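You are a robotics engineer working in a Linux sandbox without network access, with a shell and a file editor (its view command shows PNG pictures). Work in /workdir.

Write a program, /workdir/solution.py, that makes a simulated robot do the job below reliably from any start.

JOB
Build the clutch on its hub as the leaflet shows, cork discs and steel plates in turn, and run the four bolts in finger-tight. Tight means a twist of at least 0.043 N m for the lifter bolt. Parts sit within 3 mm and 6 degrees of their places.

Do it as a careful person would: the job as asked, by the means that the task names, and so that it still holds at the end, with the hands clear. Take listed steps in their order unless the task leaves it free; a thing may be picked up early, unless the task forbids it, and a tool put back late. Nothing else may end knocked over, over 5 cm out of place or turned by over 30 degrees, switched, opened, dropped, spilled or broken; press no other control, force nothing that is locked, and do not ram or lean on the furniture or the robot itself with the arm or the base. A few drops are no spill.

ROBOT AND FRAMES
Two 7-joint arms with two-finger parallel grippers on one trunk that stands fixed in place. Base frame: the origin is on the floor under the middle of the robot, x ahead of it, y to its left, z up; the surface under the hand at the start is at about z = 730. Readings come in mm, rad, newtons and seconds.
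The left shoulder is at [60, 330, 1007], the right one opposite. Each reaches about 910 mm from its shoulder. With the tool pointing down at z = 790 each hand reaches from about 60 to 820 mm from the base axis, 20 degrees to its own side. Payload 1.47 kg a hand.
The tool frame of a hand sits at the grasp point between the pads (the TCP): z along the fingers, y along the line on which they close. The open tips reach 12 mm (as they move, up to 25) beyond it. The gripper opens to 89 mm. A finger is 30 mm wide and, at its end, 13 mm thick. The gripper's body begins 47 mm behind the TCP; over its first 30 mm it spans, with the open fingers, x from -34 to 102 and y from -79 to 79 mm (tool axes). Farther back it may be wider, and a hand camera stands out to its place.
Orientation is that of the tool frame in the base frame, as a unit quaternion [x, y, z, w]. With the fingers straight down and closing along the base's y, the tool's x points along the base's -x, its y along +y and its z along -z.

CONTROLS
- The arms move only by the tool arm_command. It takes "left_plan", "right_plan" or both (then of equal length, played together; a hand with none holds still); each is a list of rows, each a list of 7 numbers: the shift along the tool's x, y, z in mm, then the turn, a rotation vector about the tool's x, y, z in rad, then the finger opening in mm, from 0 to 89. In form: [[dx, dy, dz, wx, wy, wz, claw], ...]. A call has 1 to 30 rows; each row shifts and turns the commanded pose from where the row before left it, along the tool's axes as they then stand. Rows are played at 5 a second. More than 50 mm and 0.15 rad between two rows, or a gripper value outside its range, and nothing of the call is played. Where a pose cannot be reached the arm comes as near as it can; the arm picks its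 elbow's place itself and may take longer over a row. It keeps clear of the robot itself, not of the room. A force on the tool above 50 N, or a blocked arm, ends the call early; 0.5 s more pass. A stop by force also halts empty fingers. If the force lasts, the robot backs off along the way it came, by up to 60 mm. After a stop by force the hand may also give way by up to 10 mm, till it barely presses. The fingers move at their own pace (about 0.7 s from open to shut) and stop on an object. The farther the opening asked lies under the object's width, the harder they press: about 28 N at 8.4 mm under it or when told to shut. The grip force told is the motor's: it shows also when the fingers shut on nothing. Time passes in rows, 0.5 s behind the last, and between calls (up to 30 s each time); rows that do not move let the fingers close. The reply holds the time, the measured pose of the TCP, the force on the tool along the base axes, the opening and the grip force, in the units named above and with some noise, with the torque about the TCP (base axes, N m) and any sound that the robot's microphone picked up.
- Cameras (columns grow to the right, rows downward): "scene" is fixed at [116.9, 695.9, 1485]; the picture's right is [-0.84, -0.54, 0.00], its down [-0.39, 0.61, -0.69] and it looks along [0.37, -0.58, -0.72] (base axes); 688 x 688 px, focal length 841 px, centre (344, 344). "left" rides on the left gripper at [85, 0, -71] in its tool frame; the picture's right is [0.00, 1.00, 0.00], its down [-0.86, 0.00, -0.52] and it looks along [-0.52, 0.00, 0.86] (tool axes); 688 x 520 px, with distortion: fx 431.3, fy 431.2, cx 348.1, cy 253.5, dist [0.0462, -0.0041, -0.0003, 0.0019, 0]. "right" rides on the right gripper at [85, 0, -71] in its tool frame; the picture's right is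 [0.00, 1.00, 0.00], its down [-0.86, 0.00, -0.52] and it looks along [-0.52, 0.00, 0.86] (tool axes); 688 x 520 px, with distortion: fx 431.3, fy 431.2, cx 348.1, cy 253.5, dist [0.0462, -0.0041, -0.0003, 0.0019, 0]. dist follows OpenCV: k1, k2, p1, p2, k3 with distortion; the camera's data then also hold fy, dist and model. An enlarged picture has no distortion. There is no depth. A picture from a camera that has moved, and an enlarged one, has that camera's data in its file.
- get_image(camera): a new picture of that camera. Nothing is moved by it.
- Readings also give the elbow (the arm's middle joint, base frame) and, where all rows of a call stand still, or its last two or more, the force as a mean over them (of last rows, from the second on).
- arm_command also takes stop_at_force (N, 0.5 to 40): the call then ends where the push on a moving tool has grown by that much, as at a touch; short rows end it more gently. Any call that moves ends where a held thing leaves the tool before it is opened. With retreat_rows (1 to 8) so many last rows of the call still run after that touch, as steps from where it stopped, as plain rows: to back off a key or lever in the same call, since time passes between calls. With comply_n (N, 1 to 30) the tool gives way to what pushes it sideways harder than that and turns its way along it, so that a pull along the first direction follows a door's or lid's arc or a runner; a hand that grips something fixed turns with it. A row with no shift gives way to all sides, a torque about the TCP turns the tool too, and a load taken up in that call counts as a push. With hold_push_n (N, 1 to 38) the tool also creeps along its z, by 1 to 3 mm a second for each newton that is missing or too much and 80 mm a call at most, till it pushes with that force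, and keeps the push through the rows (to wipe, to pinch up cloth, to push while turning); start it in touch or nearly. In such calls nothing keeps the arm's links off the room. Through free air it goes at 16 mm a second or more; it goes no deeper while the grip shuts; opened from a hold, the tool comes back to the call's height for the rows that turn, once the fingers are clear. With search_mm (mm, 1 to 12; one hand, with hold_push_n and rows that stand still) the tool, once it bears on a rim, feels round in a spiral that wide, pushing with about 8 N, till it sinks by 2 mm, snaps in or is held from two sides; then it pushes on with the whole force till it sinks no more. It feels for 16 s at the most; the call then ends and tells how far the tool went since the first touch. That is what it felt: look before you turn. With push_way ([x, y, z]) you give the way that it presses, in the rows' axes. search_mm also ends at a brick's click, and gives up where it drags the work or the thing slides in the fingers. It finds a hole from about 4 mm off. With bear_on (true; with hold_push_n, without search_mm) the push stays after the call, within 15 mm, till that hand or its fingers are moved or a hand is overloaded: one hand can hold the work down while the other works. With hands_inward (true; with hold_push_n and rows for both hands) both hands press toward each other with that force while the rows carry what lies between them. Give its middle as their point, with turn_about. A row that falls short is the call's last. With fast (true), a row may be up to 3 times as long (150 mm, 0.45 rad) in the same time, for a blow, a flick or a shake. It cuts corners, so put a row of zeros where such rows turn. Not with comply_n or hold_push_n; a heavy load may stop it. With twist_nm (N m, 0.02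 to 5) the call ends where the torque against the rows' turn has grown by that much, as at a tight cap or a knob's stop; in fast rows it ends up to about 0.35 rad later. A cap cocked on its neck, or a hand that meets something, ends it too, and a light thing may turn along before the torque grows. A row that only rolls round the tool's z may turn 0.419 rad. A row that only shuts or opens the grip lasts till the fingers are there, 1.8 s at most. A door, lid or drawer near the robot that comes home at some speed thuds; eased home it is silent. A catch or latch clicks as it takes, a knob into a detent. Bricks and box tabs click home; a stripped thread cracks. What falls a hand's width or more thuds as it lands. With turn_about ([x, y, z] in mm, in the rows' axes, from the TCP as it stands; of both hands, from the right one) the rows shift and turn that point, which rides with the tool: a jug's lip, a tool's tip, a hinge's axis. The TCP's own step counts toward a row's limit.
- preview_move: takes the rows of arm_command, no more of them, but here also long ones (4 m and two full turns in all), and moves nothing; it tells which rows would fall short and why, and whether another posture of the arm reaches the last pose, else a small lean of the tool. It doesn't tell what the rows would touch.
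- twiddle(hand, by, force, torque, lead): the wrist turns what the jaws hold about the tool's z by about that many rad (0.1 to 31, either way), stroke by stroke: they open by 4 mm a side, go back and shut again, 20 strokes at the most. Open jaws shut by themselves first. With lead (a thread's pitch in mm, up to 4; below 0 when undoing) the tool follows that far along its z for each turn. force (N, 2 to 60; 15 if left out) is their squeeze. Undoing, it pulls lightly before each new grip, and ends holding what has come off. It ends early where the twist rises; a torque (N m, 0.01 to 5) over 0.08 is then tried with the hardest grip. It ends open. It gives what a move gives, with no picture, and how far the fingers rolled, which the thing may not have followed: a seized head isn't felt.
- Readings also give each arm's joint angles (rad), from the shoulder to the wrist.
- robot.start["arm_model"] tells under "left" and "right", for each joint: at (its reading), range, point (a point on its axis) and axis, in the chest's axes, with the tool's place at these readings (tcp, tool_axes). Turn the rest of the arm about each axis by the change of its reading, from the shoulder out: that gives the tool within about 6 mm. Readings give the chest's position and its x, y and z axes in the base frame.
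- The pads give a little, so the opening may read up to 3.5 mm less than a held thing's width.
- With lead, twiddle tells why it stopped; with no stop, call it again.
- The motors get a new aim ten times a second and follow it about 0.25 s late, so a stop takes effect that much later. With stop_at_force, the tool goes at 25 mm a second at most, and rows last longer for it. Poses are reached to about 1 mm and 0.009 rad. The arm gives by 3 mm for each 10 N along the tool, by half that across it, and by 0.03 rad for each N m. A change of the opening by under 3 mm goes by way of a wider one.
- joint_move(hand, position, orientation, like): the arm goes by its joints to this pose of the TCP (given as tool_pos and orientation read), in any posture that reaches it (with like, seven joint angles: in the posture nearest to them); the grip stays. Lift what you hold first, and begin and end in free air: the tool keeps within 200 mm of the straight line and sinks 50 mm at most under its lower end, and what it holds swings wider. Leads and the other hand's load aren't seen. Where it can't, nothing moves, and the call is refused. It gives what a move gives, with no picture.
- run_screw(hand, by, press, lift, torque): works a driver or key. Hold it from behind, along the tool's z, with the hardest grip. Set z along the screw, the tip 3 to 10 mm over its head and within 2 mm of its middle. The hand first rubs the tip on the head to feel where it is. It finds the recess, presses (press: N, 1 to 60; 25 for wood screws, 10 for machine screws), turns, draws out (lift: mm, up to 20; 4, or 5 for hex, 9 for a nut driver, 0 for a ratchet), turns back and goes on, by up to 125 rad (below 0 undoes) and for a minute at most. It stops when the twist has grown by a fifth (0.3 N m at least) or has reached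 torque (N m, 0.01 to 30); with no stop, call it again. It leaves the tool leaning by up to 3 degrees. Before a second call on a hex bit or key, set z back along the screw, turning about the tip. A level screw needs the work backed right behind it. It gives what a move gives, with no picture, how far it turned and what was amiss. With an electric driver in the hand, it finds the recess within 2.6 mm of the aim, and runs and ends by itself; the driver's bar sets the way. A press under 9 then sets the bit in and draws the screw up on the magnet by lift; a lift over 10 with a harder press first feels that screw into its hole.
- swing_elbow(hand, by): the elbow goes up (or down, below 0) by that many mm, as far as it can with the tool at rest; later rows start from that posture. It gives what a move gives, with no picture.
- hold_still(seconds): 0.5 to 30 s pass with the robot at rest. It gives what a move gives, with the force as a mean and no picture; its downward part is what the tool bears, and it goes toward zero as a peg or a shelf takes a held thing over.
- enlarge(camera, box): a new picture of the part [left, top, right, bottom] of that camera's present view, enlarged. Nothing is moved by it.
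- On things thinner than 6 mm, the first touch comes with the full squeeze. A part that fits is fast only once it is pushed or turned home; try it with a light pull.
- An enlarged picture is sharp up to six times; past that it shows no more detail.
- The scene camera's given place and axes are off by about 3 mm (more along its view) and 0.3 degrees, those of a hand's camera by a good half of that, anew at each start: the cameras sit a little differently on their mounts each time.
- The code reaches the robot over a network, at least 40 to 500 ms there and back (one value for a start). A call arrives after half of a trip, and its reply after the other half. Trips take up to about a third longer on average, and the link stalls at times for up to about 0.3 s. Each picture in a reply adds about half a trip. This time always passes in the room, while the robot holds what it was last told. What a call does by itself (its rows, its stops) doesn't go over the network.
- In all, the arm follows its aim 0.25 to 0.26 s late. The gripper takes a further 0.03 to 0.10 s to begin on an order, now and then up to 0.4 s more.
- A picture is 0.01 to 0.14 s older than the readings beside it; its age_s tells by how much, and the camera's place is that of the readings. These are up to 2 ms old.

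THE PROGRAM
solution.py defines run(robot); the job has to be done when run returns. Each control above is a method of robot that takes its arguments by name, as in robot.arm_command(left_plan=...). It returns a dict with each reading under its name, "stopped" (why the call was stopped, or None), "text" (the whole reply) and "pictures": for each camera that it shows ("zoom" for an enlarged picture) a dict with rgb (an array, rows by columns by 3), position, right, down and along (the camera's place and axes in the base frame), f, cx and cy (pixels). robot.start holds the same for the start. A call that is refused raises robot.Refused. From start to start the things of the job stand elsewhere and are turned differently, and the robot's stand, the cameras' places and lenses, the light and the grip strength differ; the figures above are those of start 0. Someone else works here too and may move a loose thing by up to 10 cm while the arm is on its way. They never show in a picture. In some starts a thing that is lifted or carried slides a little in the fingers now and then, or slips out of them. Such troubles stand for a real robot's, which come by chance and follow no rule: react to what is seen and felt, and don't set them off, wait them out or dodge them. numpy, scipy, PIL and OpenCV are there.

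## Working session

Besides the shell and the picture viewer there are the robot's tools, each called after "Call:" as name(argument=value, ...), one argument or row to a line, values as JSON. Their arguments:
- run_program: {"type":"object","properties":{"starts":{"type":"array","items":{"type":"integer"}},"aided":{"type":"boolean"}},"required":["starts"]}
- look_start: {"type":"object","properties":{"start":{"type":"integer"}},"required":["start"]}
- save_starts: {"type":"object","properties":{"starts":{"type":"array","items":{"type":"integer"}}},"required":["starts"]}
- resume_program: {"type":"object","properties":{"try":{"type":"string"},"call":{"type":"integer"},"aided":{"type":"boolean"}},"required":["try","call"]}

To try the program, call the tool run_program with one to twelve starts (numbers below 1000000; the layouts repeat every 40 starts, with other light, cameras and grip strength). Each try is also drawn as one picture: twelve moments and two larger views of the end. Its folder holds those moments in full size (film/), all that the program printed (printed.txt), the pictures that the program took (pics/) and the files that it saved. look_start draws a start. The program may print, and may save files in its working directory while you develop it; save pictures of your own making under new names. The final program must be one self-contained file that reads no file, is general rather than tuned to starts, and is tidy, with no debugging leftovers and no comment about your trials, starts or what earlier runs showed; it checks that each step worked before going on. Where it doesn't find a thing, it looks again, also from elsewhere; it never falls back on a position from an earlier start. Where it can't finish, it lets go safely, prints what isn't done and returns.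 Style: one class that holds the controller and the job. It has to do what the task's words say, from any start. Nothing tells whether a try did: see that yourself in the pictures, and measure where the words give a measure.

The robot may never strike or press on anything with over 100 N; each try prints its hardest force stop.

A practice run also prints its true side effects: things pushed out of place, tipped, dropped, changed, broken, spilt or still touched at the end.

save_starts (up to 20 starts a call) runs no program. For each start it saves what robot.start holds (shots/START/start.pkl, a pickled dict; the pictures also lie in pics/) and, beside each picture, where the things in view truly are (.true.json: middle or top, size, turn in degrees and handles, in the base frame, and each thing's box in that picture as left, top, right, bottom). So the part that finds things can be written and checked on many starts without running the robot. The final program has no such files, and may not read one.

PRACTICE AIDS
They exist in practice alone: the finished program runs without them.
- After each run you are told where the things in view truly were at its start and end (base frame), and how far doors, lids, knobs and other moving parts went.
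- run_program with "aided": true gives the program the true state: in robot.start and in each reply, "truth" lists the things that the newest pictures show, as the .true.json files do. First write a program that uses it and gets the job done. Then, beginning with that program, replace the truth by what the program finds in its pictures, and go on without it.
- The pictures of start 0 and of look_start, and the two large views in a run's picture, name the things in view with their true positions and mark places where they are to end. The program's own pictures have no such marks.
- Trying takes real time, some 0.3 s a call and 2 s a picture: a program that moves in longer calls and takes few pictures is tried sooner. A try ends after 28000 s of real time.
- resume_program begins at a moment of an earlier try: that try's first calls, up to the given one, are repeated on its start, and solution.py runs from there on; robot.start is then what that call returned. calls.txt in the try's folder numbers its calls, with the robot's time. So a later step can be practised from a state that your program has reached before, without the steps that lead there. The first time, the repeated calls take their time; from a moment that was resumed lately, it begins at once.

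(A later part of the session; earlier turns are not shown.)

```bash
cd /workdir; cat src/f_hint.py src/m_core.py
```

```text
# ------------------------------------------------------------------ finding
# The bench is mapped on a grid. A tint is the logarithm of red and of blue against green.

CELL = 2.0
GRID = np.moveaxis(np.mgrid[150:1000:CELL, -760:620:CELL], 0, -1)
PART_LEVEL = TABLE + 13
TINTS = {"wood": (0.2, -0.29), "grey": (0.05, -0.08), "yellow": (0.26, -0.54), "green": (-0.2, -0.22),
         "blue": (-0.13, 0.13), "navy": (-0.2, 0.42), "red": (0.62, -0.14)}
# How a loose part may lie: its tilt, the step between the headings to try and the doubt in its tilt, in degrees.
LIES = {"cork": [(0, 360, 6)], "steel": [(0, 360, 6)], "gold": [(0, 360, 6)], "star": [(0, 360, 7), (18, 60, 7)],
        "spring": [(0, 360, 2), (90, 30, 6), (45, 60, 15)],
        "bolt": [(0, 360, 2), (180, 360, 2), (72, 30, 6), (100, 30, 6), (18, 60, 6), (40, 60, 12)]}


def disc(radius):
    size = 2 * int(radius / CELL) + 1
    return cv2.getStructuringElement(cv2.MORPH_ELLIPSE, (size, size))


def opened(mask, radius):
    return cv2.morphologyEx(mask.astype(np.uint8), cv2.MORPH_OPEN, disc(radius)) > 0


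def closed(mask, radius):
    return ~opened(~mask, radius)


def cells_of(points):
    cells = np.rint((np.reshape(points, (-1, 3))[:, :2] - GRID[0, 0]) / CELL).astype(int)
    return tuple(np.clip(cells, 0, np.array(GRID.shape[:2]) - 1).T)


def footprint(points, margin):
    """The cells within a margin of these points."""
    mask = np.zeros(GRID.shape[:2], np.uint8)
    mask[cells_of(points)] = 1
    return cv2.dilate(mask, disc(margin)) > 0


def plan_of(view, z):
    """A view laid on the grid at a height: its colours, its edges, and which surface each cell seems to be.

    An edge is a complex number with twice its direction as the phase.
    """
    pixels = project(view, np.dstack([GRID, np.full(GRID.shape[:2], z)]))
    blur = round(max(0.8, 0.6 * pixels_per_mm(view, on_level(view, view.centre, z))), 1)
    image, shown = sample(log_image(view, blur), pixels), sample(view.free, pixels, cv2.BORDER_CONSTANT) > 0
    colour = np.log(np.exp(image) - 19)
    tint = colour[..., [0, 2]] - colour[..., [1]]
    woody = shown & (norm(tint - TINTS["wood"]) < 0.15)
    if woody.sum() > 500:
        tint += TINTS["wood"] - np.median(tint[woody], 0)
    labels = np.argmin([norm(tint - np.float32(reference)) for reference in TINTS.values()], 0)
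    dx, dy = (cv2.Sobel(image, cv2.CV_32F, a, b) / 4 for a, b in ((0, 1), (1, 0)))
    edges = ((dx + 1j * dy) ** 2).sum(-1)
    edges *= cv2.erode(shown.astype(np.uint8), disc(CELL)) / (abs(edges) + 0.15 ** 2)
    return Record(view=view, z=z, light=image.mean(-1), tint=tint, shown=shown, edges=edges,
                  **{name: shown & (labels == k) for k, name in enumerate(TINTS)})


def explained_by(plan, things, margin):
    """The cells on which these things appear."""
    points = np.vstack([np.zeros((0, 3))] + [skin(thing) for thing in things])
    return footprint(on_level(plan.view, project(plan.view, points), plan.z), margin)


def ground_in(plan, things):
    """For each cell the height of the bench, a board or a rib; ribs show as thin light lines."""
    bare = plan.shown & ~explained_by(plan, things, 3)
    painted, wooden = (cv2.GaussianBlur(np.float32(mask & bare), (0, 0), 2)
                       for mask in (plan.yellow | plan.green | plan.blue | plan.navy, plan.wood))
    board = painted > wooden
    lines = cv2.morphologyEx(np.where(bare, plan.light, plan.light.max()), cv2.MORPH_TOPHAT, disc(4)) * bare
    lines = np.uint8(lines > np.where(cv2.erode(np.uint8(board), disc(4)), 0.06, 0.16))
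    _, labels, sizes, _ = cv2.connectedComponentsWithStats(lines)
    ribs = cv2.dilate(lines * (sizes[labels, cv2.CC_STAT_AREA] > 5), disc(2)) > 0
    return np.select([ribs, board], [RIB_TOP, BOARD_TOP], TABLE)


def on_circles(values, radii, width, waves=0):
    """For each cell, the mean of the values on circles round it, weighted by a wave along them."""
    offsets = np.add.outer(np.arange(-36, 37), 1j * np.arange(-36, 37)) * CELL
    band = sum(np.exp(-0.5 * ((abs(offsets) - radius) / width) ** 2) / radius for radius in radii)
    kernel = band / band.sum() * np.exp(1j * waves * np.angle(offsets))
    parts = (np.real, np.imag) if waves else (np.real,)
    return sum(cv2.filter2D(np.float32(part(values)), -1, np.float32(part(kernel))) for part in parts)


def peaks_of(plan, response, least, apart):
    cells = np.nonzero((response > least) & (response >= cv2.dilate(response, disc(apart))))
    log('peaks', np.c_[GRID[cells], 100 * response[cells]].round().astype(int).tolist()[:12])  #D
    return [np.r_[cell, plan.z] for cell in GRID[cells][np.argsort(-response[cells])]]


def hub_hints(plan):
    """Middles of grey discs with red round them, most likely first."""
    return peaks_of(plan, on_circles(plan.red, (62,), 4) * on_circles(plan.grey, (12, 28, 42), 5), 0.08, 30)


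def round_hints(plan, things, allowed):
    """Middles of what may be plates (two circles) or cork discs (a reddish band) other than these things."""
    new = plan.shown & ~explained_by(plan, things, 3)
    redness = cv2.morphologyEx(cv2.blur(plan.tint @ np.float32([1, 0.5]), (2, 2)), cv2.MORPH_TOPHAT, disc(10))
    edges, band = plan.edges * new, np.minimum(redness / 0.16, 1) * new
    response = np.max([on_circles(edges, (40.4, 51), 1.6, 2), on_circles(edges, (31, 54.5), 1.6, 2),
                       on_circles(band, (45.5,), 2) - on_circles(band, (33, 58), 2)], 0)
    return peaks_of(plan, response * allowed, 0.27, 6)


def star_hints(plan, allowed):
    """Middles of dark rings the size of the star plate's bearing with metal round them."""
    darkness = on_circles(plan.light, (13,), 1) - on_circles(plan.light, (8,), 1)
    return peaks_of(plan, darkness * on_circles(plan.grey, (4, 8, 11), 1.5) * allowed, 0.36, 16)


def patch_hints(plan, things, allowed, kind):
    """Middles of patches with the colour and size of a spring or bolt; the things begin with the hub."""
    base = norm(GRID - on_level(plan.view, project(plan.view, things[0].pose[0]), plan.z)[:2]) < FLANGE
    if kind == "spring":
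        mask = closed((plan.navy | plan.blue & base) & ~explained_by(plan, things[1:], 3), 8)
    else:
        mask = opened((plan.grey | plan.wood & base) & ~explained_by(plan, things, 4), CELL)
    close = pixels_per_mm(plan.view, on_level(plan.view, plan.view.centre, plan.z)) > 1.25
    glints = base | (plan.light > min(np.median(plan.light[plan.shown]) + 0.3, 5.55)) | (close or kind == "spring")
    count, labels = cv2.connectedComponents((mask & allowed).astype(np.uint8))
    patches = sorted((np.nonzero(labels == label) for label in range(1, count)), key=lambda cells: -len(cells[0]))
    return [np.r_[GRID[cells].mean(0), plan.z] for cells in patches
            if 8 <= len(cells[0]) <= 350 and plan.light[cells].std() > 0.05 and glints[cells].any()]


def first_guess(view, kind, axes, point, floor, covers):
    """The pose on a floor at which what shows of a part appears in the direction of a point."""
    points, pixel = SURFACES[kind][::3] @ axes.T, project(view, point)
    lift = floor - points[:, 2].min()
    origin = np.r_[on_level(view, pixel, lift + points[:, 2].mean())[:2] - points[:, :2].mean(0), lift]
    for _ in range(3 if kind in SLIM else 0):
        shown = (points + origin)[~behind_things(points + origin, view, covers[:1])]
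        if len(shown):
            origin += 0.8 * (on_level(view, pixel, shown[:, 2].mean()) - shown.mean(0))
    return origin, axes


def bolts_by_thread(view, point, floor, covers):
    """Fits of a lying bolt with its shank where a view shows a thread near a point."""
    patch, strength, way = max(((*thread_in(view, point, way, 19, 12), way) for way in spoke(np.arange(0.0, 180, 10))),
                               key=lambda found: found[1].max())
    pixel = project(view, np.average(patch, (0, 1), np.dstack([np.maximum(strength - 0.7 * strength.max(), 0)] * 3)))
    for angle, tilt in product((0, 180), (72, 103)) if strength.max() > 0.38 else ():
        axes = about_z(heading(way) + angle) @ about_y(tilt)
        shank = on_level(view, pixel, floor - (SURFACES["bolt"] @ axes[2]).min() + SHANK * axes[2, 2])
        yield fit(view, "bolt", (shank - SHANK * axes[:, 2], axes), spread(1.2, 2, 4, 6), covers, True)


def recognise(view, point, kinds, floor, covers):
    """The part of one of these kinds that a view shows best in the direction of a point; the covers begin with the hub."""
    ray = np.r_[(view.pose[0] - point) / (view.pose[0] - point)[2], 0, 0, 0]
    sheltered = kinds[0] in SLIM and norm((point - covers[0].pose[0])[:2]) < FLANGE
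    threaded = bolts_by_thread(view, point, floor, covers) if kinds == ("bolt",) else ()
    fits = [(found.score + found.proof - 0.07 - 0.25 * sheltered, found) for found in threaded]
    for kind in kinds:
        for tilt, step, doubt in LIES[kind]:
            prior = spread(2.5, 0.7, doubt, 0.4 * step if 20 < tilt < 160 else 3) + 4.5 ** 2 * np.outer(ray, ray)
            depths = (0, 3, 6, 9) if sheltered and kind == "bolt" and not tilt else (0,)
            for angle, deeper in product(range(0, 180 if tilt == 90 else 360, step), depths):
                origin, axes = first_guess(view, kind, about_z(angle) @ about_y(tilt), point, floor, covers)
                guess = (origin - deeper * unit(ray[:3] * [1, 1, 0]), axes)
                found = fit(view, kind, guess, spread(1.8, 1, doubt, 3) if deeper else prior, covers, True)
                fits.append((found.score + found.proof - 0.012 * doubt - 0.25 * (sheltered and tilt > 30), found))
            best = max(fits, key=itemgetter(0))[1]
            if convincing(best, 0.2):
                return best
    return best


def lies_on(upper, lower):
    """Whether one thing lies over a part of another."""
    if upper is lower or norm(middle(upper) - middle(lower)) > SHAPES[upper.kind].radius + SHAPES[lower.kind].radius:
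        return False
    tops, bottoms = skin(upper), skin(lower)
    first, second = np.nonzero(cdist(tops[:, :2], bottoms[:, :2]) < 1.5)
    return len(first) > 12 and (tops[first, 2] - bottoms[second, 2]).mean() > 0


# ------------------------------------------------------------------ the job

class Clutch:
    """Drives the robot and builds the clutch."""

    def __init__(self, robot):
        self.robot = robot
        self.state = dict(robot.start)
        self.arms = {hand: self.read_arm(hand) for hand in HANDS}
        self.aim = {hand: self.measured(hand) for hand in HANDS}
        self.claw = {hand: self.opening(hand) for hand in HANDS}
        self.mount = {hand: MOUNT for hand in HANDS}
        self.bench_edge = -487.0
        self.leaflet = np.zeros((0, 4))
        self.bench = np.zeros(GRID.shape[:2], np.uint8)
        self.area = self.bench > 0
        self.ground = np.full(GRID.shape[:2], TABLE)
        self.tried, self.setbacks = [], []
        self.hub, self.sightings = None, []
        self.loose, self.built = [], []
        self.load = dict.fromkeys(HANDS)

    # -------------------------------------------------------------- readings

    def read_arm(self, hand):
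        model = self.state["arm_model"][hand]
        chest, points = np.array(self.state["chest position"], float), np.array(model["point"], float)
        return Record(chest=chest, points=points, axes=unit(model["axis"]), at=np.array(model["at"]),
                      limits=np.array(model["range"]), shoulder=chest + points[0],
                      tool=(np.array(model["tcp"]), np.array(model["tool_axes"]).T),
                      side=1 if hand == "right" else -1)

    def call(self, control, **arguments):
        reply = getattr(self.robot, control)(**arguments)
        self.state.update(reply)
        return reply

    def measured(self, hand):
        return (np.array(self.state[hand + "_tool_pos"], float),
                Rotation.from_quat(self.state[hand + "_orientation"]).as_matrix())

    def opening(self, hand):
        return float(np.clip(self.state[hand + "_opening"], 0, WIDE_OPEN))

    def tool(self, hand):
        """Best guess of the tool's pose: the reading and the aim each err by about as much."""
        change = change_between(self.aim[hand], self.measured(hand))
        return moved(self.aim[hand], change * (0.55 if norm(change[:3]) < 3 else 1))

    # ---------------------------------------------------------------- motion

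    def play(self, hand, rows, **options):
        """Plays rows; tells whether they ran to their end."""
        rows = [[float(value) for value in row] for row in rows]
        reply = self.call("arm_command", **{hand + "_plan": rows}, **options)
        for row in rows:
            self.aim[hand] = compose(self.aim[hand], (row[:3], turn(row[3:6])))
        gave_way = "hold_push_n" in options or "comply_n" in options
        if reply["stopped"] or gave_way or norm(self.aim[hand][0] - self.measured(hand)[0]) > 8:
            self.aim[hand] = self.measured(hand)
        return not reply["stopped"]

    def follow(self, hand, poses, **options):
        """Moves the tool through poses, a row for each."""
        steps = [compose(inverse(a), b) for a, b in zip([self.aim[hand], *poses], poses)]
        rows = [[*shift, *turn_of(axes), self.claw[hand]] for shift, axes in steps]
        return all(self.play(hand, rows[k:k + 30], **options) for k in range(0, len(rows), 30))

    def slide(self, hand, pose, step=20.0, **options):
        """Moves the tool along a straight line, so many mm a row."""
        return self.follow(hand, poses_between(self.aim[hand], pose, step)[1:], **options)

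    def shift(self, hand, offset, step=20.0, **options):
        return self.slide(hand, (self.aim[hand][0] + offset, self.aim[hand][1]), step, **options)

    def set_claw(self, hand, opening, rows=1):
        self.claw[hand] = float(np.clip(opening, 0, WIDE_OPEN))
        self.play(hand, [[0, 0, 0, 0, 0, 0, self.claw[hand]]] * rows)

    def press(self, hand, force, way=-UP, rows=5, **options):
        """Creeps on along a way until the tool pushes with a force."""
        self.play(hand, [[0, 0, 0, 0, 0, 0, self.claw[hand]]] * rows, hold_push_n=force,
                  push_way=(way @ self.aim[hand][1]).tolist(), **options)

    def posture(self, hand, pose):
        """Joint angles that reach a pose and keep the arm off the wall, or None."""
        for lean in (0, 25, 50, 80):
            angles = arm_angles(self.arms[hand], pose, lean)
            if angles is None or hand == "left":
                return angles
            if forearm_edge(*arm_chain(self.arms[hand], angles)[:2]) > self.bench_edge:
                return angles
        return None

    def swing_to(self, hand, pose, angles, splits=3):
        """A move by the joints, split up if it is refused; tells whether it got there."""
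        try:
            reply = self.call("joint_move", hand=hand, position=pose[0].tolist(), like=angles.tolist(),
                              orientation=Rotation.from_matrix(pose[1]).as_quat().tolist())
        except self.robot.Refused as refusal:
            log('REFUSED', refusal)  #D
            between = 0.6 * self.joints(hand) + 0.4 * angles
            return (splits > 0 and self.swing_to(hand, arm_chain(self.arms[hand], between)[2], between, splits - 1)
                    and self.swing_to(hand, pose, angles, splits - 1))
        arrived = not reply["stopped"] and norm(self.measured(hand)[0] - pose[0]) < 6
        self.aim[hand] = pose if arrived else self.measured(hand)
        return arrived

    # -------------------------------------------------------------- pictures

    def picture(self, hand, box=(0, 0, *FRAME)):
        reply = self.call("enlarge", camera=hand, box=[int(side) for side in box])
        view = make_view(reply["pictures"]["zoom"])
        view.hand, view.tool = hand, self.tool(hand)
        view.pose = compose(view.tool, self.mount[hand])
        return view

    def look(self, hand, points=None, margin=8.0):
        """A picture, enlarged to these points and a margin in mm, with the fingers masked out."""
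        box = (0, 0, *FRAME)
        if points is not None:
            local = to_local(compose(self.tool(hand), self.mount[hand]), np.atleast_2d(points))
            depth = np.maximum(local[:, 2:], 30)
            pixels, pad = LENS_CENTRE + LENS_FOCAL * local[:, :2] / depth, LENS_FOCAL * margin / depth
            low, high = (np.clip(corner, 0, FRAME) for corner in ((pixels - pad).min(0), (pixels + pad).max(0)))
            size = FRAME * min(1, max(*((high - low) / FRAME), 0.17))
            corner = np.clip((low + high - size) / 2, 0, FRAME - size)
            box = (*corner, *(corner + size))
        view = self.picture(hand, box)
        for block in hand_boxes(self.opening(hand))[:6]:
            corners = project(view, to_world(view.tool, box_corners(block + [[-0.5], [0.5]])))
            cv2.fillConvexPoly(view.free, cv2.convexHull(np.rint(corners).astype(np.int32)), 0)
        return view

    def calibrate(self, hand):
        """Finds where the camera really sits on its hand, from the open fingers in its picture."""
        views = [self.picture(hand, (left, 248, left + 360, 520)) for left in (0, 328)]
        self.mount[hand] = mount_from_fingers(views, WIDE_OPEN - 0.1)
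```

```bash
cd /workdir; cat src/n_travel.py src/o_find.py
```

```text
    # ---------------------------------------------------------------- travel

    def joints(self, hand):
        return np.array(self.state[hand + "_joint angles"], float)

    def surroundings(self, *left_out):
        """All that stands on the bench."""
        things = without([self.hub, *self.built, *self.loose], *left_out) if self.hub else []
        base = [balls(to_world(self.hub.pose, BASE_PLATE), 3)] if self.hub else []
        return np.vstack([self.leaflet, *base] + [balls(skin(thing), 0) for thing in things])

    def obstacles(self, hand):
        """All that a hand must keep clear of, the other arm included."""
        other = other_than(hand)
        points, _, tool = arm_chain(self.arms[other], self.joints(other))
        others_hand = to_world(tool, [(0, 0, -20), (0, -35, -70), (0, 35, -70), (55, 0, -80), (0, 0, -140)])
        return np.vstack([self.surroundings(), arm_balls(points) + [0, 0, 0, 20], balls(others_hand, 70)])

    def room(self, pose, obstacles, opening, shut=None, floor=RIB_TOP + 4):
        """The least clearance of a hand at this pose; its body needs more than its fingers."""
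        boxes = hand_boxes(opening, shut)
        local = to_local(pose, obstacles[:, :3])
        near = norm(local - [20, 0, -120]) < 200 + obstacles[:, 3]
        corners = to_world(pose, box_corners(boxes))
        gaps = np.minimum(box_gaps(boxes, local[near], obstacles[near, 3]),
                          corners[..., 1].min(1) - self.bench_edge + 14)
        return min(gaps[:4].min(), gaps[4:6].min() - 2, gaps[6:].min() - 5, corners[4:, :, 2].min() - floor)

    def arm_room(self, hand, angles, obstacles):
        points, ways, _ = arm_chain(self.arms[hand], angles)
        links = arm_balls(points)
        other_shoulder = self.arms[other_than(hand)].shoulder[:2] * [1, 0.8]
        gap = min(ball_gap(links, obstacles[obstacles[:, 2] > TABLE + 45]), links[:, 2].min() - TABLE - 85,
                  norm(links[-3:, :2] - other_shoulder).min() - 160)
        if hand == "right":
            gap = min(gap, forearm_edge(points, ways) - self.bench_edge + 5, links[:, 1].min() - 50 - self.bench_edge)
        return gap

    def strain(self, hand, pose, obstacles, per_radian=0.0):
        """How awkward a pose is for an arm, with a cost for the way there; None where the arm cannot take it."""
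        angles = self.posture(hand, pose)
        if (angles is None or angles[3] > 2.9 or abs(angles[5]) < 0.2 or abs(angles[6]) > 2.6
                or self.arm_room(hand, angles, obstacles) < 0):
            return None
        return (max(0, abs(angles[6]) - 1.6) + max(0, abs(angles[4]) - 1.0) + 8 * max(0, 0.4 - abs(angles[5]))
                + 4 * max(0, 1.0 - angles[3]) + 3 * max(0, angles[3] - 2.7) + 2 * abs(angles[2])
                + per_radian * abs(angles - self.joints(hand)).max())

    def load_points(self, hand, pose):
        load = self.load[hand]
        return to_world(compose(pose, load.held), SURFACES[load.kind][::5]) if load else np.zeros((0, 3))

    def lowest(self, hand, pose):
        corners = to_world(pose, box_corners(hand_boxes(self.opening(hand)))).reshape(-1, 3)
        return np.vstack([corners, self.load_points(hand, pose)])[:, 2].min()

    def lifted(self, hand, pose):
        return pose[0] + UP * max(0, CRUISE - self.lowest(hand, pose)), pose[1]

    def way_is_clear(self, hand, postures, obstacles):
        """Whether an arm that goes through these postures draws away from all that is near and meets nothing."""
        poses = [arm_chain(self.arms[hand], angles)[2] for angles in postures]
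        changes = np.array([change_between(poses[0], pose) for pose in poses])
        steps = np.diff(changes, axis=0, prepend=0)
        gone = np.cumsum(norm(steps[:, :3]) + 100 * norm(steps[:, 3:]))
        rooms = []
        for angles, pose in zip(postures, poses):
            carried = self.load_points(hand, pose)
            gaps = [self.room(pose, obstacles, self.opening(hand)), self.arm_room(hand, angles, obstacles) + 12]
            if len(carried):
                near = obstacles[norm(obstacles[:, :3] - carried.mean(0)) < 80 + obstacles[:, 3]]
                gaps += [ball_gap(balls(carried, 0), near), carried[:, 1].min() - self.bench_edge + 14]
            rooms.append(min(gaps))

        def keeps(values, enough, slope):
            ramps = np.minimum(values[0] + slope * gone, values[-1] + slope * (gone[-1] - gone))
            return (values >= np.minimum(enough, ramps - 2)).all()

        if norm(changes[:, :2]).max() < 8 and norm(changes[:, 3:]).max() < 0.1:
            return keeps(rooms, 2, 0)
        return keeps(rooms, 10, 0.1) and keeps([self.lowest(hand, pose) for pose in poses], TABLE + 50, 0.6)

    def swing_is_clear(self, hand, start, end, obstacles):
        count = int(max(norm(change_between(*(arm_chain(self.arms[hand], angles)[2] for angles in (start, end)))[:3]),
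                        250 * abs(end - start).max()) / 22)
        return self.way_is_clear(hand, np.linspace(start, end, count + 3), obstacles)

    def line_is_clear(self, hand, start, end, obstacles):
        postures = [arm_angles(self.arms[hand], pose) for pose in poses_between(start, end, 25)]
        return (all(angles is not None and abs(angles[6]) < 2.7 for angles in postures)
                and abs(np.diff(postures, axis=0)).max() < 0.7 and self.arm_room(hand, postures[-1], obstacles) > 0
                and self.way_is_clear(hand, postures, obstacles))

    def ready_pose(self, hand):
        return np.array([430, 470 if hand == "left" else self.bench_edge + 170, 1000.0]), hand_axes(180, 0)

    def rest_pose(self, hand):
        """A pose so high that the other arm can work under it."""
        return self.ready_pose(hand)[0] + [120, 0, 250], hand_axes(180, 45)

    def rise(self, hand):
        """Lifts the tool straight up; unfolds the arm if it is cramped, and lifts the elbow if it has sunk."""
        self.slide(hand, self.lifted(hand, self.aim[hand]))
        if self.joints(hand)[3] > 2.75:
            outward = unit((self.aim[hand][0] - self.arms[hand].shoulder) * [1, 1, 0])
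            self.shift(hand, 60 * outward + 20 * UP, stop_at_force=8)
        if abs(self.joints(hand)[2]) > 0.6:
            self.call("swing_elbow", hand=hand, by=300)
            log('ELBOW', np.degrees(self.joints(hand)).round())  #D

    def carry(self, hand, pose):
        """Takes the load to a pose along straight lines, without swinging it; tells whether it got there."""
        stops = [self.aim[hand], self.lifted(hand, self.aim[hand]), self.lifted(hand, pose), pose]
        legs, obstacles = list(zip(stops, stops[1:])), self.obstacles(hand)
        return (all(self.line_is_clear(hand, *leg, obstacles) for leg in legs)
                and not log('carry', hand, pose[0])  #D
                and self.follow(hand, [step for leg in legs for step in poses_between(*leg, 25)[1:]])
                and norm(self.measured(hand)[0] - pose[0]) < 6)

    def swing_by_route(self, hand, pose):
        obstacles, over, ready = self.obstacles(hand), self.lifted(hand, pose), self.ready_pose(hand)
        high = self.lifted(hand, self.aim[hand])
        halfway, above = ((high[0] + over[0]) / 2 + [-40, 0, 80], ready[1]), (high[0] + 100 * UP, high[1])
        for route in ([], [over], [high], [high, over], [high, halfway, over], [above, over], [high, ready, over],
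                      [above, ready, over]):
            route = [stop for stop in route if min(norm(change_between(stop, end)) for end in (self.aim[hand], pose)) > 1e-3]
            postures = [self.joints(hand)] + [self.posture(hand, stop) for stop in (*route, pose)]
            if all(angles is not None for angles in postures) and all(
                    self.swing_is_clear(hand, a, b, obstacles) for a, b in zip(postures, postures[1:])):
                log('travel', hand, len(route), pose[0], np.degrees(postures[-1]).round())  #D
                return all(self.swing_to(hand, stop, angles) for stop, angles in zip((*route, pose), postures[1:]))
        return False

    def travel(self, hand, pose):
        """Takes the tool, with its load if it has one, to a pose by a clear route; tells whether it got there."""
        if self.load[hand] and self.carry(hand, pose):
            return True
        if not self.has_lost(hand) and self.swing_by_route(hand, pose):
            return True
        if self.has_lost(hand):
            return False
        log('RISE', hand, np.degrees(self.joints(hand)).round())  #D
        self.rise(hand)
        arrived = self.swing_by_route(hand, pose)
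        if not arrived: log('NO TRAVEL', hand, pose[0], pose[1][:, 2], pose[1][:, 0])  #D
        return arrived

    def rest(self, hand):
        if norm(self.aim[hand][0] - self.rest_pose(hand)[0]) > 10:
            self.travel(hand, self.rest_pose(hand))

    def make_way_for(self, hand):
        self.rest(other_than(hand))

    def hands_for(self, point):
        return HANDS if point[1] > 0 else HANDS[::-1]

    def viewpoints(self, hand, point, distance, slope, bearings, obstacles):
        """Poses from which a camera sees a point at one elevation, each with its cost."""
        for bearing, roll in product(bearings[:1] if slope == 90 else bearings, range(0, 360, 30)):
            eye = point + distance * (about_z(bearing) @ about_y(-slope))[:, 0]
            camera = swing(-UP, point - eye) @ about_z(roll) @ about_x(180 - 9)
            pose = compose((eye, camera), inverse(self.mount[hand]))
            if degrees_between(pose[1][:, 2], -UP) < 78 and self.lowest(hand, pose) > TABLE + 45:
                strain = self.strain(hand, pose, obstacles, 0.5)
                if strain is not None and self.room(pose, obstacles, WIDE_OPEN, self.opening(hand)) > 12:
                    yield strain, pose

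    def view_from(self, hand, point, distance, slopes=(90, 75, 62), bearings=range(0, 360, 45)):
        """Takes a camera to where it sees a point from one of these elevations and bearings."""
        self.make_way_for(hand)
        obstacles, choices, tries = self.obstacles(hand), [], 4
        for slope in slopes:
            choices = [(cost - 2.5, pose) for cost, pose in choices]
            choices += self.viewpoints(hand, point, distance, slope, bearings, obstacles)
            choices.sort(key=itemgetter(0))
            while tries and choices and (choices[0][0] < 3 or slope == slopes[-1]):
                if self.travel(hand, choices.pop(0)[1]):
                    if self.opening(hand) < WIDE_OPEN - 2:
                        self.set_claw(hand, WIDE_OPEN)
                    return True
                tries -= 1
        return False

    # --------------------------------------------------------------- looking

    def covers_of(self, thing):
        return without([self.hub, *self.built, *self.loose], thing)

    def is_hidden(self, hand, tool, thing):
        """Whether the hub hides most of a thing from the camera of a hand at this pose."""
        camera = Record(pose=compose(tool, self.mount[hand]))
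        return behind_things(skin(thing), camera, [self.hub, *self.built]).mean() > 0.6 and not self.is_on_hub(thing)

    def see_again(self, hand, thing, doubt):
        """Fits a thing anew where it is thought to be; tells whether it is there, as far as can be seen."""
        if self.is_hidden(hand, self.tool(hand), thing):
            log('  blind')  #D
            return True
        view = self.look(hand, skin(thing), 5 + 2 * np.sqrt(doubt[0, 0]))
        found = fit(view, thing.kind, thing.pose, doubt, self.covers_of(thing))
        log('  again', desc(found), 'moved', change_between(thing.pose, found.pose)[:3])  #D
        if convincing(found):
            thing.pose, thing.doubt = found.pose, found.doubt + camera_doubt(view, found)
        else:
            thing.doubt = doubt + spread(1.5, 2, 6, 2)
        return convincing(found)

    def find_hub(self):
        """Looks over the bench for the hub; tells whether it is found."""
        for x, y in ((470, -110), (470, 130), (470, -290), (640, -110), (640, 130), (340, 0)):
            hand = self.hands_for((x, y))[0]
            if self.view_from(hand, np.array([x, y, TABLE]), OVERVIEW):
                for point in hub_hints(plan_of(self.look(hand), BASE_TOP + 15))[:3]:
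                    view = self.look(hand, point, 95)
                    foot = on_level(view, project(view, point), BASE_TOP + FLANGE_TOP) - FLANGE_TOP * UP
                    hub = max((fit(view, "hub", (foot, about_z(yaw)), spread(5, 1, 0.3, 5)) for yaw in (0, -15, 15)),
                              key=attrgetter("score"))
                    log('hub', desc(hub))  #D
                    if hub.score > LIKELY:
                        self.hub = hub
                        return True
        return False

    def see_hub(self, hand, view):
        """The hub and what is on it as this camera places them; while it is bare, the sighting is kept."""
        hub = self.hub
        if in_sight(view, skin(hub)).mean() > 0.6:
            found = fit(self.look(hand, skin(hub)), "hub", hub.pose, spread(2.5, 2, 0.3, 0.6), self.built)
            log('  hub', desc(found))  #D
            hub = found if found.score > LIKELY else hub
        if hub is not self.hub and not self.built:
            self.sightings.append((*hub.pose[0][:2], heading(hub.pose[1][:, 0]), pixels_per_mm(view, hub.pose[0]) ** 2))
            x, y, yaw = np.average(np.array(self.sightings)[:, :3], 0, [row[3] for row in self.sightings])
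            self.hub.pose = (np.array([x, y, BASE_TOP]), about_z(yaw))
        shift = compose(hub.pose, inverse(self.hub.pose))
        return [hub] + [Record(kind=part.kind, pose=compose(shift, part.pose)) for part in self.built]

    def map_bench(self, plan):
        """Adds to the map of the bench, and from it finds the edge by the wall and the foot of the leaflet."""
        ground = opened(plan.wood | plan.yellow | plan.green | plan.blue, 4).astype(np.uint8)
        outlines = cv2.findContours(ground, cv2.RETR_EXTERNAL, cv2.CHAIN_APPROX_SIMPLE)[0]
        cv2.drawContours(self.bench, [line for line in outlines if cv2.contourArea(line) > 2000], -1, 1, cv2.FILLED)
        offset = GRID - self.hub.pose[0][:2]
        inside = ((offset > WORK_AREA[0]) & (offset < WORK_AREA[1])).all(-1)
        rows, columns = ((self.bench * inside).sum(axis) > 40 for axis in (1, 0))
        self.bench_edge = min([self.bench_edge, *GRID[0, columns, 1]])
        beyond = np.cumsum(opened(self.bench == 0, 16) & (offset[..., 0] > 265), 0) > 0
        self.area = cv2.erode(np.uint8(np.outer(rows, columns) & ~beyond), disc(8)) > 0
        feet = GRID[beyond.argmax(0), np.arange(GRID.shape[1])][beyond.any(0) & inside.any(0)][::7]
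        self.leaflet = np.array([(x + 8 + 0.4 * z, y, TABLE + z, 12) for x, y in feet for z in range(0, 300, 15)
                                 if x < self.hub.pose[0][0] + WORK_AREA[1][0] - 40]).reshape(-1, 4)

    def note(self, hand, point, kinds, fixed):
        """Looks closely at a hint, and lists the part that is there if it is a new one."""
        view = self.look(hand, point, SHAPES[kinds[0]].radius + 18)
        floor = BASE_TOP if over_base(self.hub, point) or kinds[0] not in SLIM else TABLE + 3
        found = recognise(view, point, kinds, floor, fixed + (self.loose if kinds == ROUND else []))
        log('  hint', kinds[0], point[:2], 'proof %.2f' % found.proof, desc(found))  #D
        if not convincing(found, 0.17 if found.kind == "star" else 0.06):
            return
        wide = found.kind in ROUND
        taken = [middle(other) for other in self.loose + fixed[1:] if (other.kind in ROUND) == wide]
        taken += [] if wide else [to_world(fixed[0].pose, (*screw, 3)) for screw in SCREWS]
        apart = norm(project(view, np.reshape(taken, (-1, 3))) - project(view, middle(found)))
        if (apart > (3 if wide else 8) * pixels_per_mm(view, point)).all():
            found.doubt, found.failures = found.doubt + camera_doubt(view, found), 0
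            self.loose.append(found)
            log('NEW', desc(found))  #D

    def take_stock(self, hand, centre, reach):
        """Brings the list of loose parts up to date, as far as the camera sees them round a point."""
        view = self.look(hand)
        fixed = self.see_hub(hand, view) if norm((self.hub.pose[0] - centre)[:2]) < reach + 70 else [self.hub, *self.built]
        from_above = view.pose[1][2, 2] < -0.75
        if from_above:
            self.map_bench(plan_of(view, TABLE))
        for thing in list(self.loose):
            points = skin(thing)
            shown = (in_sight(view, points) & ~behind_things(points, view, fixed)).mean()
            if shown > 0.6 and norm((middle(thing) - centre)[:2]) < reach:
                if not self.see_again(hand, thing, thing.doubt + camera_doubt(view, thing)) and shown > 0.8:
                    self.loose = without(self.loose, thing)
                    log('GONE', desc(thing))  #D
        plan = plan_of(view, PART_LEVEL)
        if from_above:
            self.ground = np.where(plan.shown, ground_in(plan, fixed + self.loose), self.ground)
        allowed = self.area & (norm(GRID - centre[:2]) < reach) & (cv2.erode(np.uint8(plan.shown), disc(6)) > 0)
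        unseen = allowed & (cv2.erode(np.uint8(plan.shown), disc(20)) > 0) & from_above
        for _ in range(12):
            hints = round_hints(plan, fixed + self.loose, unseen)
            if not hints:
                break
            unseen &= ~footprint(hints[0], 8)
            self.note(hand, hints[0], ROUND, fixed)
        if self.lacks("star"):
            for point in star_hints(plan, allowed & ~explained_by(plan, fixed + self.of_kind("gold"), 6))[:2]:
                self.note(hand, point, ("star",), fixed)
        for kind in filter(self.lacks, SLIM):
            for point in patch_hints(plan, fixed + self.loose, allowed, kind)[:8]:
                self.note(hand, point, (kind,), fixed)

    def inspect(self, point, distance, slopes=(90, 75, 62), bearings=range(0, 360, 45)):
        """Takes stock round a point with whichever camera can get there."""
        for hand in self.hands_for(point):
            if self.view_from(hand, point, distance, slopes, bearings):
                log('inspect', hand, point, distance, slopes)  #D
                self.take_stock(hand, point, 0.6 * distance)
                return

    def stations(self):
        """Points that cover the work area, those on the right of the hub first."""
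        offsets = [(-20, -110), (205, -110), (205, -345), (-20, -345), (-20, 125), (205, 125), (205, 360), (-20, 360)]
        return [np.r_[self.hub.pose[0][:2] + offset, TABLE] for offset in offsets]

    def peek_under(self, bearing):
        """Takes stock of what lies under the hub's flange on one side."""
        point = self.hub.pose[0] + 25 * spoke(float(bearing)) + 8 * UP
        self.inspect(point, 210, (33, 40), (bearing, bearing - 20, bearing + 20))

    def survey(self):
        for point in self.stations():
            self.inspect(point, OVERVIEW)
        for bearing in (135, 225, 315, 45):
            self.peek_under(bearing)

    def of_kind(self, kind):
        return [thing for thing in self.loose if thing.kind == kind]

    def lacks(self, kind):
        """Whether fewer parts of a kind are known than are still to be fitted."""
        return len(self.of_kind(kind)) < sum(name == kind for name, _ in STEPS[len(self.built):])

    def search(self, kind, count):
        """Looks round, and again from elsewhere, till so many parts of a kind are known; tells whether they are."""
        looks = [partial(self.inspect, self.hub.pose[0], 300)]
        looks += [partial(self.peek_under, bearing) for bearing in range(0, 360, 60) if kind in SLIM]
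        looks += [partial(self.inspect, point, distance, slopes)
                  for distance, slopes in ((OVERVIEW, (90, 75)), (320, (58, 70))) for point in self.stations()]
        while looks and len(self.of_kind(kind)) < count:
            looks.pop(0)()
        return len(self.of_kind(kind)) >= count
```

```bash
cd /workdir; cat src/p_handle.py
```

```text
    # ------------------------------------------------------------ picking up

    def tries_at(self, pose):
        """How often the fingers have been set to work at about this pose."""
        return sum(norm(pose[0] - position) < 15 and abs(np.diag(axes.T @ pose[1])).min() > 0.88 for position, axes in self.tried)

    def clash(self, pose, opening):
        """How far the finger tips at this pose would be in a rib, a board or the bench."""
        x, y = np.mgrid[-15:16:2, -9:10:2].reshape(2, -1)
        tips = to_world(pose, np.c_[x, y + np.sign(y) * opening / 2, np.full(len(x), tip_reach(opening))])
        return (self.ground[cells_of(tips)] - tips[:, 2]).max()

    def can_fit(self, hand, thing, grip, obstacles):
        """Whether a grip lets a hand put a thing on the hub without taking hold of it anew."""
        if thing.kind not in SLIM:
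            return True
        load = as_load(thing, compose(thing.pose, grip.local), grip.width)
        if load.held[1][2, 2] > -0.62 or stands(thing, 10):
            return load.held[1][2, 2] <= -0.62
        position = next(position for kind, position in STEPS[len(self.built):] if kind == thing.kind)
        return any(depth < POST_TOP - 2 for _, depth in self.turns_for(hand, load, position, obstacles))

    def best_grip(self, thing, least=np.inf):
        """The grip that suits a thing best, with its hand, or None if none costs under the least."""
        obstacles, over_hub = self.surroundings(thing), (self.hub.pose[0] + 100 * UP, hand_axes(180, 0))
        handicaps = {hand: 2 * rank + 2 * (self.posture(hand, over_hub) is None) + 3 * self.setbacks.count((hand, thing.kind))
                     for rank, hand in enumerate(self.hands_for(middle(thing)))}
        grips = [(grip, compose(thing.pose, grip.local)) for grip in grips_on(thing)]
        grips = [(grip.cost + 4 * self.tries_at(pose) + 3 * np.clip(self.clash(pose, grip.opening) + 0.3, 0, 3), grip, pose)
                 for grip, pose in grips]
        best = None
        for cost, grip, pose in sorted(grips, key=itemgetter(0)):
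            if cost + min(handicaps.values()) >= least:
                break
            room = self.room(pose, obstacles, grip.opening, grip.width)
            cost += 1.2 * max(0, 4 - room) * (not grip.floored) + 6 * self.is_hidden(HANDS[0], pose, thing)
            stops = [(pose[0] + HOVER * grip.way + z * UP, pose[1]) for z in (0, 25, 60, 100)]
            for hand, handicap in handicaps.items():
                strain = self.strain(hand, pose, obstacles) if room > -0.3 and cost + handicap < least else None
                if strain is None or cost + handicap + strain >= least or not all(
                        self.room(stop, obstacles, grip.opening) > min(room, 2) - 0.5
                        and self.strain(hand, stop, obstacles) is not None for stop in stops):
                    continue
                final = self.can_fit(hand, thing, grip, obstacles)
                total = cost + handicap + strain + 8 * (not final)
                if total < least:
                    least, best = total, Record(**vars(grip), hand=hand, final=final)
                    best.note = ('grip', hand, thing.kind, 'cost %.1f room %.1f' % (least, room), 'final' if final else 'TRANSFER', 'at', to_world(thing.pose, grip.point), 'tilt %.0f below %.1f width %.1f clash %.1f' % (degrees_between(thing.pose[1][:, 2], UP), grip.below, grip.width, self.clash(pose, grip.opening)), 'z', pose[1][:, 2])  #D
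        return best

    def close_in(self, hand, thing, grip):
        """Brings the open fingers round a thing; tells whether they are where they should be."""
        for _ in range(3):
            before, goal = self.push(hand), compose(thing.pose, grip.local)
            free = self.slide(hand, (goal[0] + grip.floored * UP, goal[1]), 3, stop_at_force=8)
            if grip.floored or not free:
                self.press(hand, 3, -grip.way)
            bears = self.push(hand) - before > 1.7
            if not self.see_again(hand, thing, spread(1, 1, 1, 1)):
                return False
            miss = to_world(self.tool(hand), to_local(grip.local, grip.point)) - to_world(thing.pose, grip.point)
            depth, aside = grip.below - miss @ grip.way, abs(miss @ goal[1][:, 1])
            log('  close in', miss, 'depth %.1f of %.1f aside %.1f' % (depth, grip.below, aside), 'push %.1f' % (self.push(hand) - before))  #D
            if aside < 2.5 and depth > grip.least and (bears or grip.floored or depth < grip.below + 1.4):
                return True
            if bears and aside < 2.5:
                return False
            self.shift(hand, 4 * grip.way)
        return False

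    def push(self, hand):
        return self.state[hand + "_force"][2]

    def weight(self, hand):
        force = self.call("hold_still", seconds=8)[hand + "_mean force"]
        log('WEIGHT', self.load[hand].kind, force)  #D
        return -force[2]

    def holds(self, hand):
        load = self.load[hand]
        return load is not None and self.opening(hand) > load.width - 2.2

    def has_lost(self, hand):
        return self.load[hand] is not None and not self.holds(hand)

    def see_load(self, hand, doubt, also=()):
        """Measures where the held thing sits in the hand; gives the picture, or None if it is not seen."""
        load = self.load[hand]
        guess = Record(kind=load.kind, pose=compose(self.tool(hand), load.held))
        view = self.look(hand, np.vstack([skin(guess), *also]), 3)
        found = fit(view, load.kind, guess.pose, doubt)
        log('  load sc %.2f' % found.score, 'slid', change_between(load.held, compose(inverse(view.tool), found.pose)) * [1, 1, 1, 57, 57, 57], 'opening', self.opening(hand), self.state[hand + '_finger_force'])  #D
        if found.score < 0.4:
            return None
        load.held = compose(inverse(view.tool), found.pose)
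        return view

    def lift_off(self, hand):
        """Raises the held thing, first drawing it out from under the hub's flange and the discs on it."""
        points = to_local(self.hub.pose, self.load_points(hand, self.aim[hand]))
        overhang = CORK_TEETH if self.built else FLANGE
        under = (norm(points[:, :2]) < overhang + 2) & (points[:, 2] < FLANGE_TOP)
        if under.any():
            self.shift(hand, UP * np.clip(FLANGE_TOP - 7 - points[under, 2].max(), 0.5, 12), 3)
            way = unit(points.mean(0) * [1, 1, 0]) @ self.hub.pose[1].T
            self.shift(hand, way * (overhang + 3.5 - norm(points[:, :2]).min()), 4, stop_at_force=10)
        self.shift(hand, 26 * UP, 5)

    def hook_poses(self, hand, thing):
        """Ways to slide a disc or plate aside, best first: each a direction and the tool's pose on the rim there."""
        centre, obstacles, choices = middle(thing), self.obstacles(hand), []
        pile = [other for other in self.loose if other.kind in RINGS and norm(middle(other) - centre) < 70]
        others = self.surroundings(*pile)
        for angle, side in product(range(0, 360, 30), (-90, 90)):
            way, axes = thing.pose[1] @ spoke(float(angle)), thing.pose[1] @ hand_axes(angle + side, 0)
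            pose = (to_world(thing.pose, 2.5 * UP) + 36 * way - tip_reach(2) * axes[:, 2], axes)
            goal, strain = centre + HOOK_RUN * way, self.strain(hand, pose, obstacles)
            if strain is not None and all(self.room((pose[0] + run * way, axes), others, 2) > 2 for run in (-14, HOOK_RUN)):
                choices.append((strain + 4 * self.tries_at(pose) + 20 * (not self.area[cells_of(goal + 40 * way)][0])
                                + max(0, 62 - norm((others[:, :2] - goal[:2])).min()) / 3
                                - min(norm(middle(other) - goal) for other in pile) / 2
                                - sum(norm(middle(other) - goal) for other in pile) / 4, way, pose))
        return [choice[1:] for choice in sorted(choices, key=itemgetter(0))]

    def hook(self, hand, thing):
        """Slides a disc or plate off the one under it.

        The shut fingers press on its rim, so that they sink by the arm's give as they slide into its bore.
        From there they push it outward.
        """
        self.set_claw(hand, 2)
        for way, (position, axes) in self.hook_poses(hand, thing)[:2]:
            if self.travel(hand, (position - HOVER * axes[:, 2], axes)):
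                self.tried.append((position, axes))
                self.shift(hand, (HOVER + 6) * axes[:, 2], 2, stop_at_force=2.5)
                self.press(hand, 8, axes[:, 2])
                start = self.aim[hand][0]
                log('  hook down', start - position, self.state[hand + '_force'], 'way', way)  #D
                runs = [*range(-3, -16, -3), *range(-15, int(HOOK_RUN), 3)]
                self.follow(hand, [(start + run * way, axes) for run in runs], stop_at_force=12)
                log('HOOKED', desc(thing), self.aim[hand][0] - start, self.state[hand + '_force'])  #D
                self.shift(hand, -HOVER * axes[:, 2] - 2 * way)
                thing.pose = (thing.pose[0] + way * max(0, (self.aim[hand][0] - start) @ way + 12), thing.pose[1])
                return

    def pick_up(self, thing, grip):
        """One go at picking a thing up; tells whether it is in the hand."""
        log(*grip.note)  #D
        hand, pose, double = grip.hand, compose(thing.pose, grip.local), False
        self.make_way_for(hand)
        self.set_claw(hand, grip.opening)
        self.tried.append(pose)
        if not self.travel(hand, (pose[0] + HOVER * grip.way, pose[1])):
            return False
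        if self.see_again(hand, thing, thing.doubt + spread(1, 1, 1, 1)) and self.close_in(hand, thing, grip):
            self.load[hand] = as_load(thing, self.tool(hand), grip.width)
            self.set_claw(hand, grip.claw, 2)
            log('  shut', self.opening(hand), self.state[hand + '_finger_force'], self.state[hand + '_force'])  #D
            double = self.opening(hand) > grip.widest
            if self.holds(hand) and not double:
                gripped = self.aim[hand]
                self.lift_off(hand)
                double = thing.kind in RINGS and self.weight(hand) > 1.5 * STEEL_WEIGHT
                if double:
                    self.slide(hand, gripped, 2, stop_at_force=3)
                elif self.holds(hand) and (self.see_load(hand, spread(1.5, 1.5, 3, 3)) or not grip.final):
                    self.load[hand].width = self.opening(hand)
                    self.loose = without(self.loose, thing)
                    return True
            self.let_go(hand, grip.opening)
        self.shift(hand, HOVER * grip.way)
        if thing.kind in RINGS and not self.is_on_hub(thing) and (double or grip.floored or thing.failures % 4 == 0):
            self.hook(hand, thing)
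        return False

    def let_go(self, hand, opening):
        self.load[hand] = None
        self.set_claw(hand, opening, 2)

    # ---------------------------------------------------------------- fitting

    def tool_for(self, load, place, height):
        """The tool's pose that holds a load over its place on the hub, at a height."""
        goal = compose(self.hub.pose, (np.r_[place[0][:2], height], place[1]))
        return compose(goal, inverse(load.held))

    def turns_for(self, hand, load, position, obstacles):
        """The ways to turn a load over its position, best first: each a place and the height it can go down to."""
        mouth, choices = DRUM_TOP if load.kind in RINGS else POST_TOP, []
        heights = np.arange(mouth + 6, max(position[2], mouth - 12), -0.5)
        for angle in range(0, 360, SHAPES[load.kind].period if load.kind not in SLIM else 15):
            place = (np.array(position, float), about_z(angle))
            strains = [self.strain(hand, self.tool_for(load, place, mouth + rise), obstacles, 0.4) for rise in (0, 50)]
            if None in strains:
                continue
            clear = bisect(heights, False, key=lambda z: self.room(self.tool_for(load, place, z), obstacles,
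                                                                   load.width + RELEASE, load.width) < 0.8)
            if clear:
                depth = heights[clear - 1]
                choices.append((max(strains) + 0.25 * depth + max(0, depth - mouth + 6), place, depth))
        if load is self.load[hand]: log('turns', [(round(float(c[0]), 1), round(float(c[2]), 1)) for c in sorted(choices, key=itemgetter(0))[:4]])  #D
        return [choice[1:] for choice in sorted(choices, key=itemgetter(0))]

    def hub_in(self, view, part):
        """The hub's pose as this view shows it, from whatever lies nearest to the part's place."""
        if part.kind in RINGS:
            return fit(view, "hub", self.hub.pose, spread(1.2, 0.8, 0.3, 0.3), [part, *self.built])
        if part.kind in ("gold", "spring"):
            return fit(view, "posts", self.hub.pose, spread(1.2, 0.5, 0.05, 0.3))
        mark = next(thing for thing in self.built if thing.kind == ("gold" if part.kind == "star" else "star"))
        covers = [thing for thing in (part, *self.built) if thing.kind == part.kind]
        found = fit(view, mark.kind, mark.pose, spread(1.2, 0.5, 0.5, 0.5), covers)
        return Record(pose=(self.hub.pose[0] + found.pose[0] - mark.pose[0], self.hub.pose[1]), score=found.score)

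    def line_up(self, hand, place, height, tolerance, tries=6):
        """Brings the load over its place until the picture shows it within the tolerance."""
        load, goal = self.load[hand], (np.r_[place[0][:2], height], place[1])
        posts = to_world(self.hub.pose, [(*post, POST_TOP) for post in POSTS])
        offsets = [np.zeros(3)]
        for attempt in range(tries):
            pose = self.tool_for(load, place, height)
            self.slide(hand, (pose[0] + np.mean(offsets[-3:], 0), pose[1]), 3, stop_at_force=6)
            view = self.holds(hand) and self.see_load(hand, spread(0.7, 0.7, 1.5, 1.5), [posts - 7, posts + 7])
            if not view:
                return False
            part = Record(kind=load.kind, pose=compose(view.tool, load.held))
            hub = self.hub_in(view, part)
            miss = change_between(compose(hub.pose, goal), part.pose)
            log('  miss', miss * [1, 1, 1, 57, 57, 57], 'hub', to_world(hub.pose, goal[0]) - to_world(self.hub.pose, goal[0]), 'sc %.2f' % hub.score, 'F', self.state[hand + '_force'])  #D
            if norm(miss[:2]) < tolerance * (1 + 0.15 * attempt) and norm(miss[3:]) < 0.04:
                return True
            asked = to_world(self.aim[hand], load.held[0]) - to_world(self.hub.pose, goal[0])
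            offsets.append((asked - miss[:3]) * [1, 1, 0])
        return norm(miss[:2]) < 2.5 * tolerance

    def sink(self, hand, way_down, enough):
        """Lowers the load onto the posts; tells whether it went down far enough."""
        start = self.tool(hand)[0][2]
        if not self.shift(hand, -way_down * UP, 1.2, stop_at_force=3.5) and start - self.tool(hand)[0][2] < enough:
            self.press(hand, 5, rows=2, search_mm=2.5)
        log('  sank %.1f of %.1f' % (start - self.tool(hand)[0][2], way_down), self.state[hand + '_force'])  #D
        return start - self.tool(hand)[0][2] >= enough

    def put_on(self, hand, position):
        """Takes the load to where it can be let go, unless it slips out; gives its place as it is turned, or None."""
        load = self.load[hand]
        kind, mouth = load.kind, DRUM_TOP if load.kind in RINGS else POST_TOP
        over = {"cork": 0.7, "steel": 0.7, "bolt": 5}.get(kind, 2)
        for turned, depth in self.turns_for(hand, load, position, self.obstacles(hand))[:4]:
            height = max(depth, mouth + over)
            if self.travel(hand, self.tool_for(load, turned, height + 14)) or self.has_lost(hand):
                break
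        else:
            return None
        for _ in range(3):
            lined_up = self.holds(hand) and self.line_up(hand, turned, height, 0.9 if kind in RINGS else 0.7)
            if lined_up and (kind in RINGS or self.sink(hand, height - depth, height - max(depth + 1, mouth - 2.5))):
                return turned
            if self.has_lost(hand):
                return turned
            self.shift(hand, 6 * UP, 3)
        return None

    # ------------------------------------------------------------------ bolts

    def height_of(self, thing):
        return to_local(self.hub.pose, thing.pose[0])[2]

    def see_bolt(self, hand, bolt):
        """Measures a bolt in its post; gives the way from the finger tips to their place on its head, or None."""
        view = self.look(hand, to_world(self.hub.pose, [(*post, POST_TOP + 6) for post in POSTS]), 12)
        hub = self.hub_in(view, bolt)
        seat = to_local(self.hub.pose, bolt.pose[0])
        found = fit(view, "bolt", (to_world(hub.pose, seat), bolt.pose[1]), spread(0.5, 2, 3, 3), any_twist=True)
        if found.score < 0.55 and seat[2] > BOLT_SEAT + 3.5:
            leaning = [(to_world(hub.pose, seat), about_z(way) @ about_y(15)) for way in range(0, 360, 60)]
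            found = max(found, *(fit(view, "bolt", pose, spread(0.5, 2, 5, 3), any_twist=True) for pose in leaning),
                        key=attrgetter("score"))
        seat[2] = to_local(hub.pose, found.pose[0])[2]
        log('  bolt', desc(found), to_local(hub.pose, found.pose[0]), 'hub sc %.2f' % hub.score)  #D
        if min(found.score, hub.score) < 0.4:
            return None
        bolt.pose, bolt.seen = (to_world(self.hub.pose, seat), found.pose[1]), True
        return to_world(hub.pose, seat + 16.3 * UP) - to_world(view.tool, tip_reach(10) * UP)

    def strokes(self, hand, offset, rolls):
        """Moves by an offset and turns a bolt by strokes of so many rows; tells whether they met a twist."""
        start = (self.aim[hand][0] + offset, self.aim[hand][1])
        rows = [(0, 4), *[(ROLL, 4)] * rolls, (0, 4), (0, 15), *[(-ROLL, 15)] * rolls, (0, 15)]
        rows = [[0, 0, 0, 0, 0, np.radians(roll), claw] for roll, claw in rows] * (29 // len(rows))
        if self.play(hand, [[*offset @ start[1], 0, 0, 0, 15]] + rows, twist_nm=FINGER_TIGHT):
            return False
        met = "torque" in self.state["stopped"]
        self.set_claw(hand, 15)
        self.slide(hand, start)
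        return met

    def run_in(self, hand, bolt):
        """Turns a bolt with the fingers until it is down on its post and tight; tells whether it is.

        Beside other bolts the fingers only have room while they close along a side of the square of posts.
        """
        crowded = any(other.kind == "bolt" and 10 < norm(other.pose[0] - bolt.pose[0]) < 36 for other in self.built)
        self.set_claw(hand, 15)
        obstacles, over, choices = self.obstacles(hand), bolt.pose[0] + (tip_reach(10) + 26) * UP, []
        for rolls, side in product((2,) if crowded else (5, 2), range(0, 360, 90)):
            sweep = [(over, self.hub.pose[1] @ hand_axes(side + ROLL * (1 - k), 0)) for k in range(rolls + 1)]
            strains = [self.strain(hand, pose, obstacles) for pose in sweep]
            if (self.hub.pose[0] - over) @ sweep[0][1][:, 0] > 0 and None not in strains:
                choices.append((max(strains) - rolls, rolls, sweep[0]))
        rolls = next((rolls for _, rolls, pose in sorted(choices, key=itemgetter(0)) if self.travel(hand, pose)), 0)
        if not rolls:
            return False
        met = tight = False
        for _ in range(36):
            before = heading(bolt.pose[1][:, 0])
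            miss = self.see_bolt(hand, bolt)
            if miss is None or not stands(bolt, 10):
                break
            log('HEIGHT %.1f' % self.height_of(bolt), 'hex %.1f' % wrap(heading(bolt.pose[1][:, 0]), 60), miss, self.state['t'])  #D
            tight = (met and abs(wrap(heading(bolt.pose[1][:, 0]) - before, 60)) < 4
                     and self.height_of(bolt) < BOLT_SEAT + 1.8)
            if tight:
                break
            if norm(miss) > 2.6:
                self.shift(hand, miss * 0.85, 2, stop_at_force=6)
            met = norm(miss) <= 2.6 and self.strokes(hand, 0.4 * miss - rolls * 0.12 * UP, rolls)
        self.shift(hand, 25 * UP)
        return tight
```

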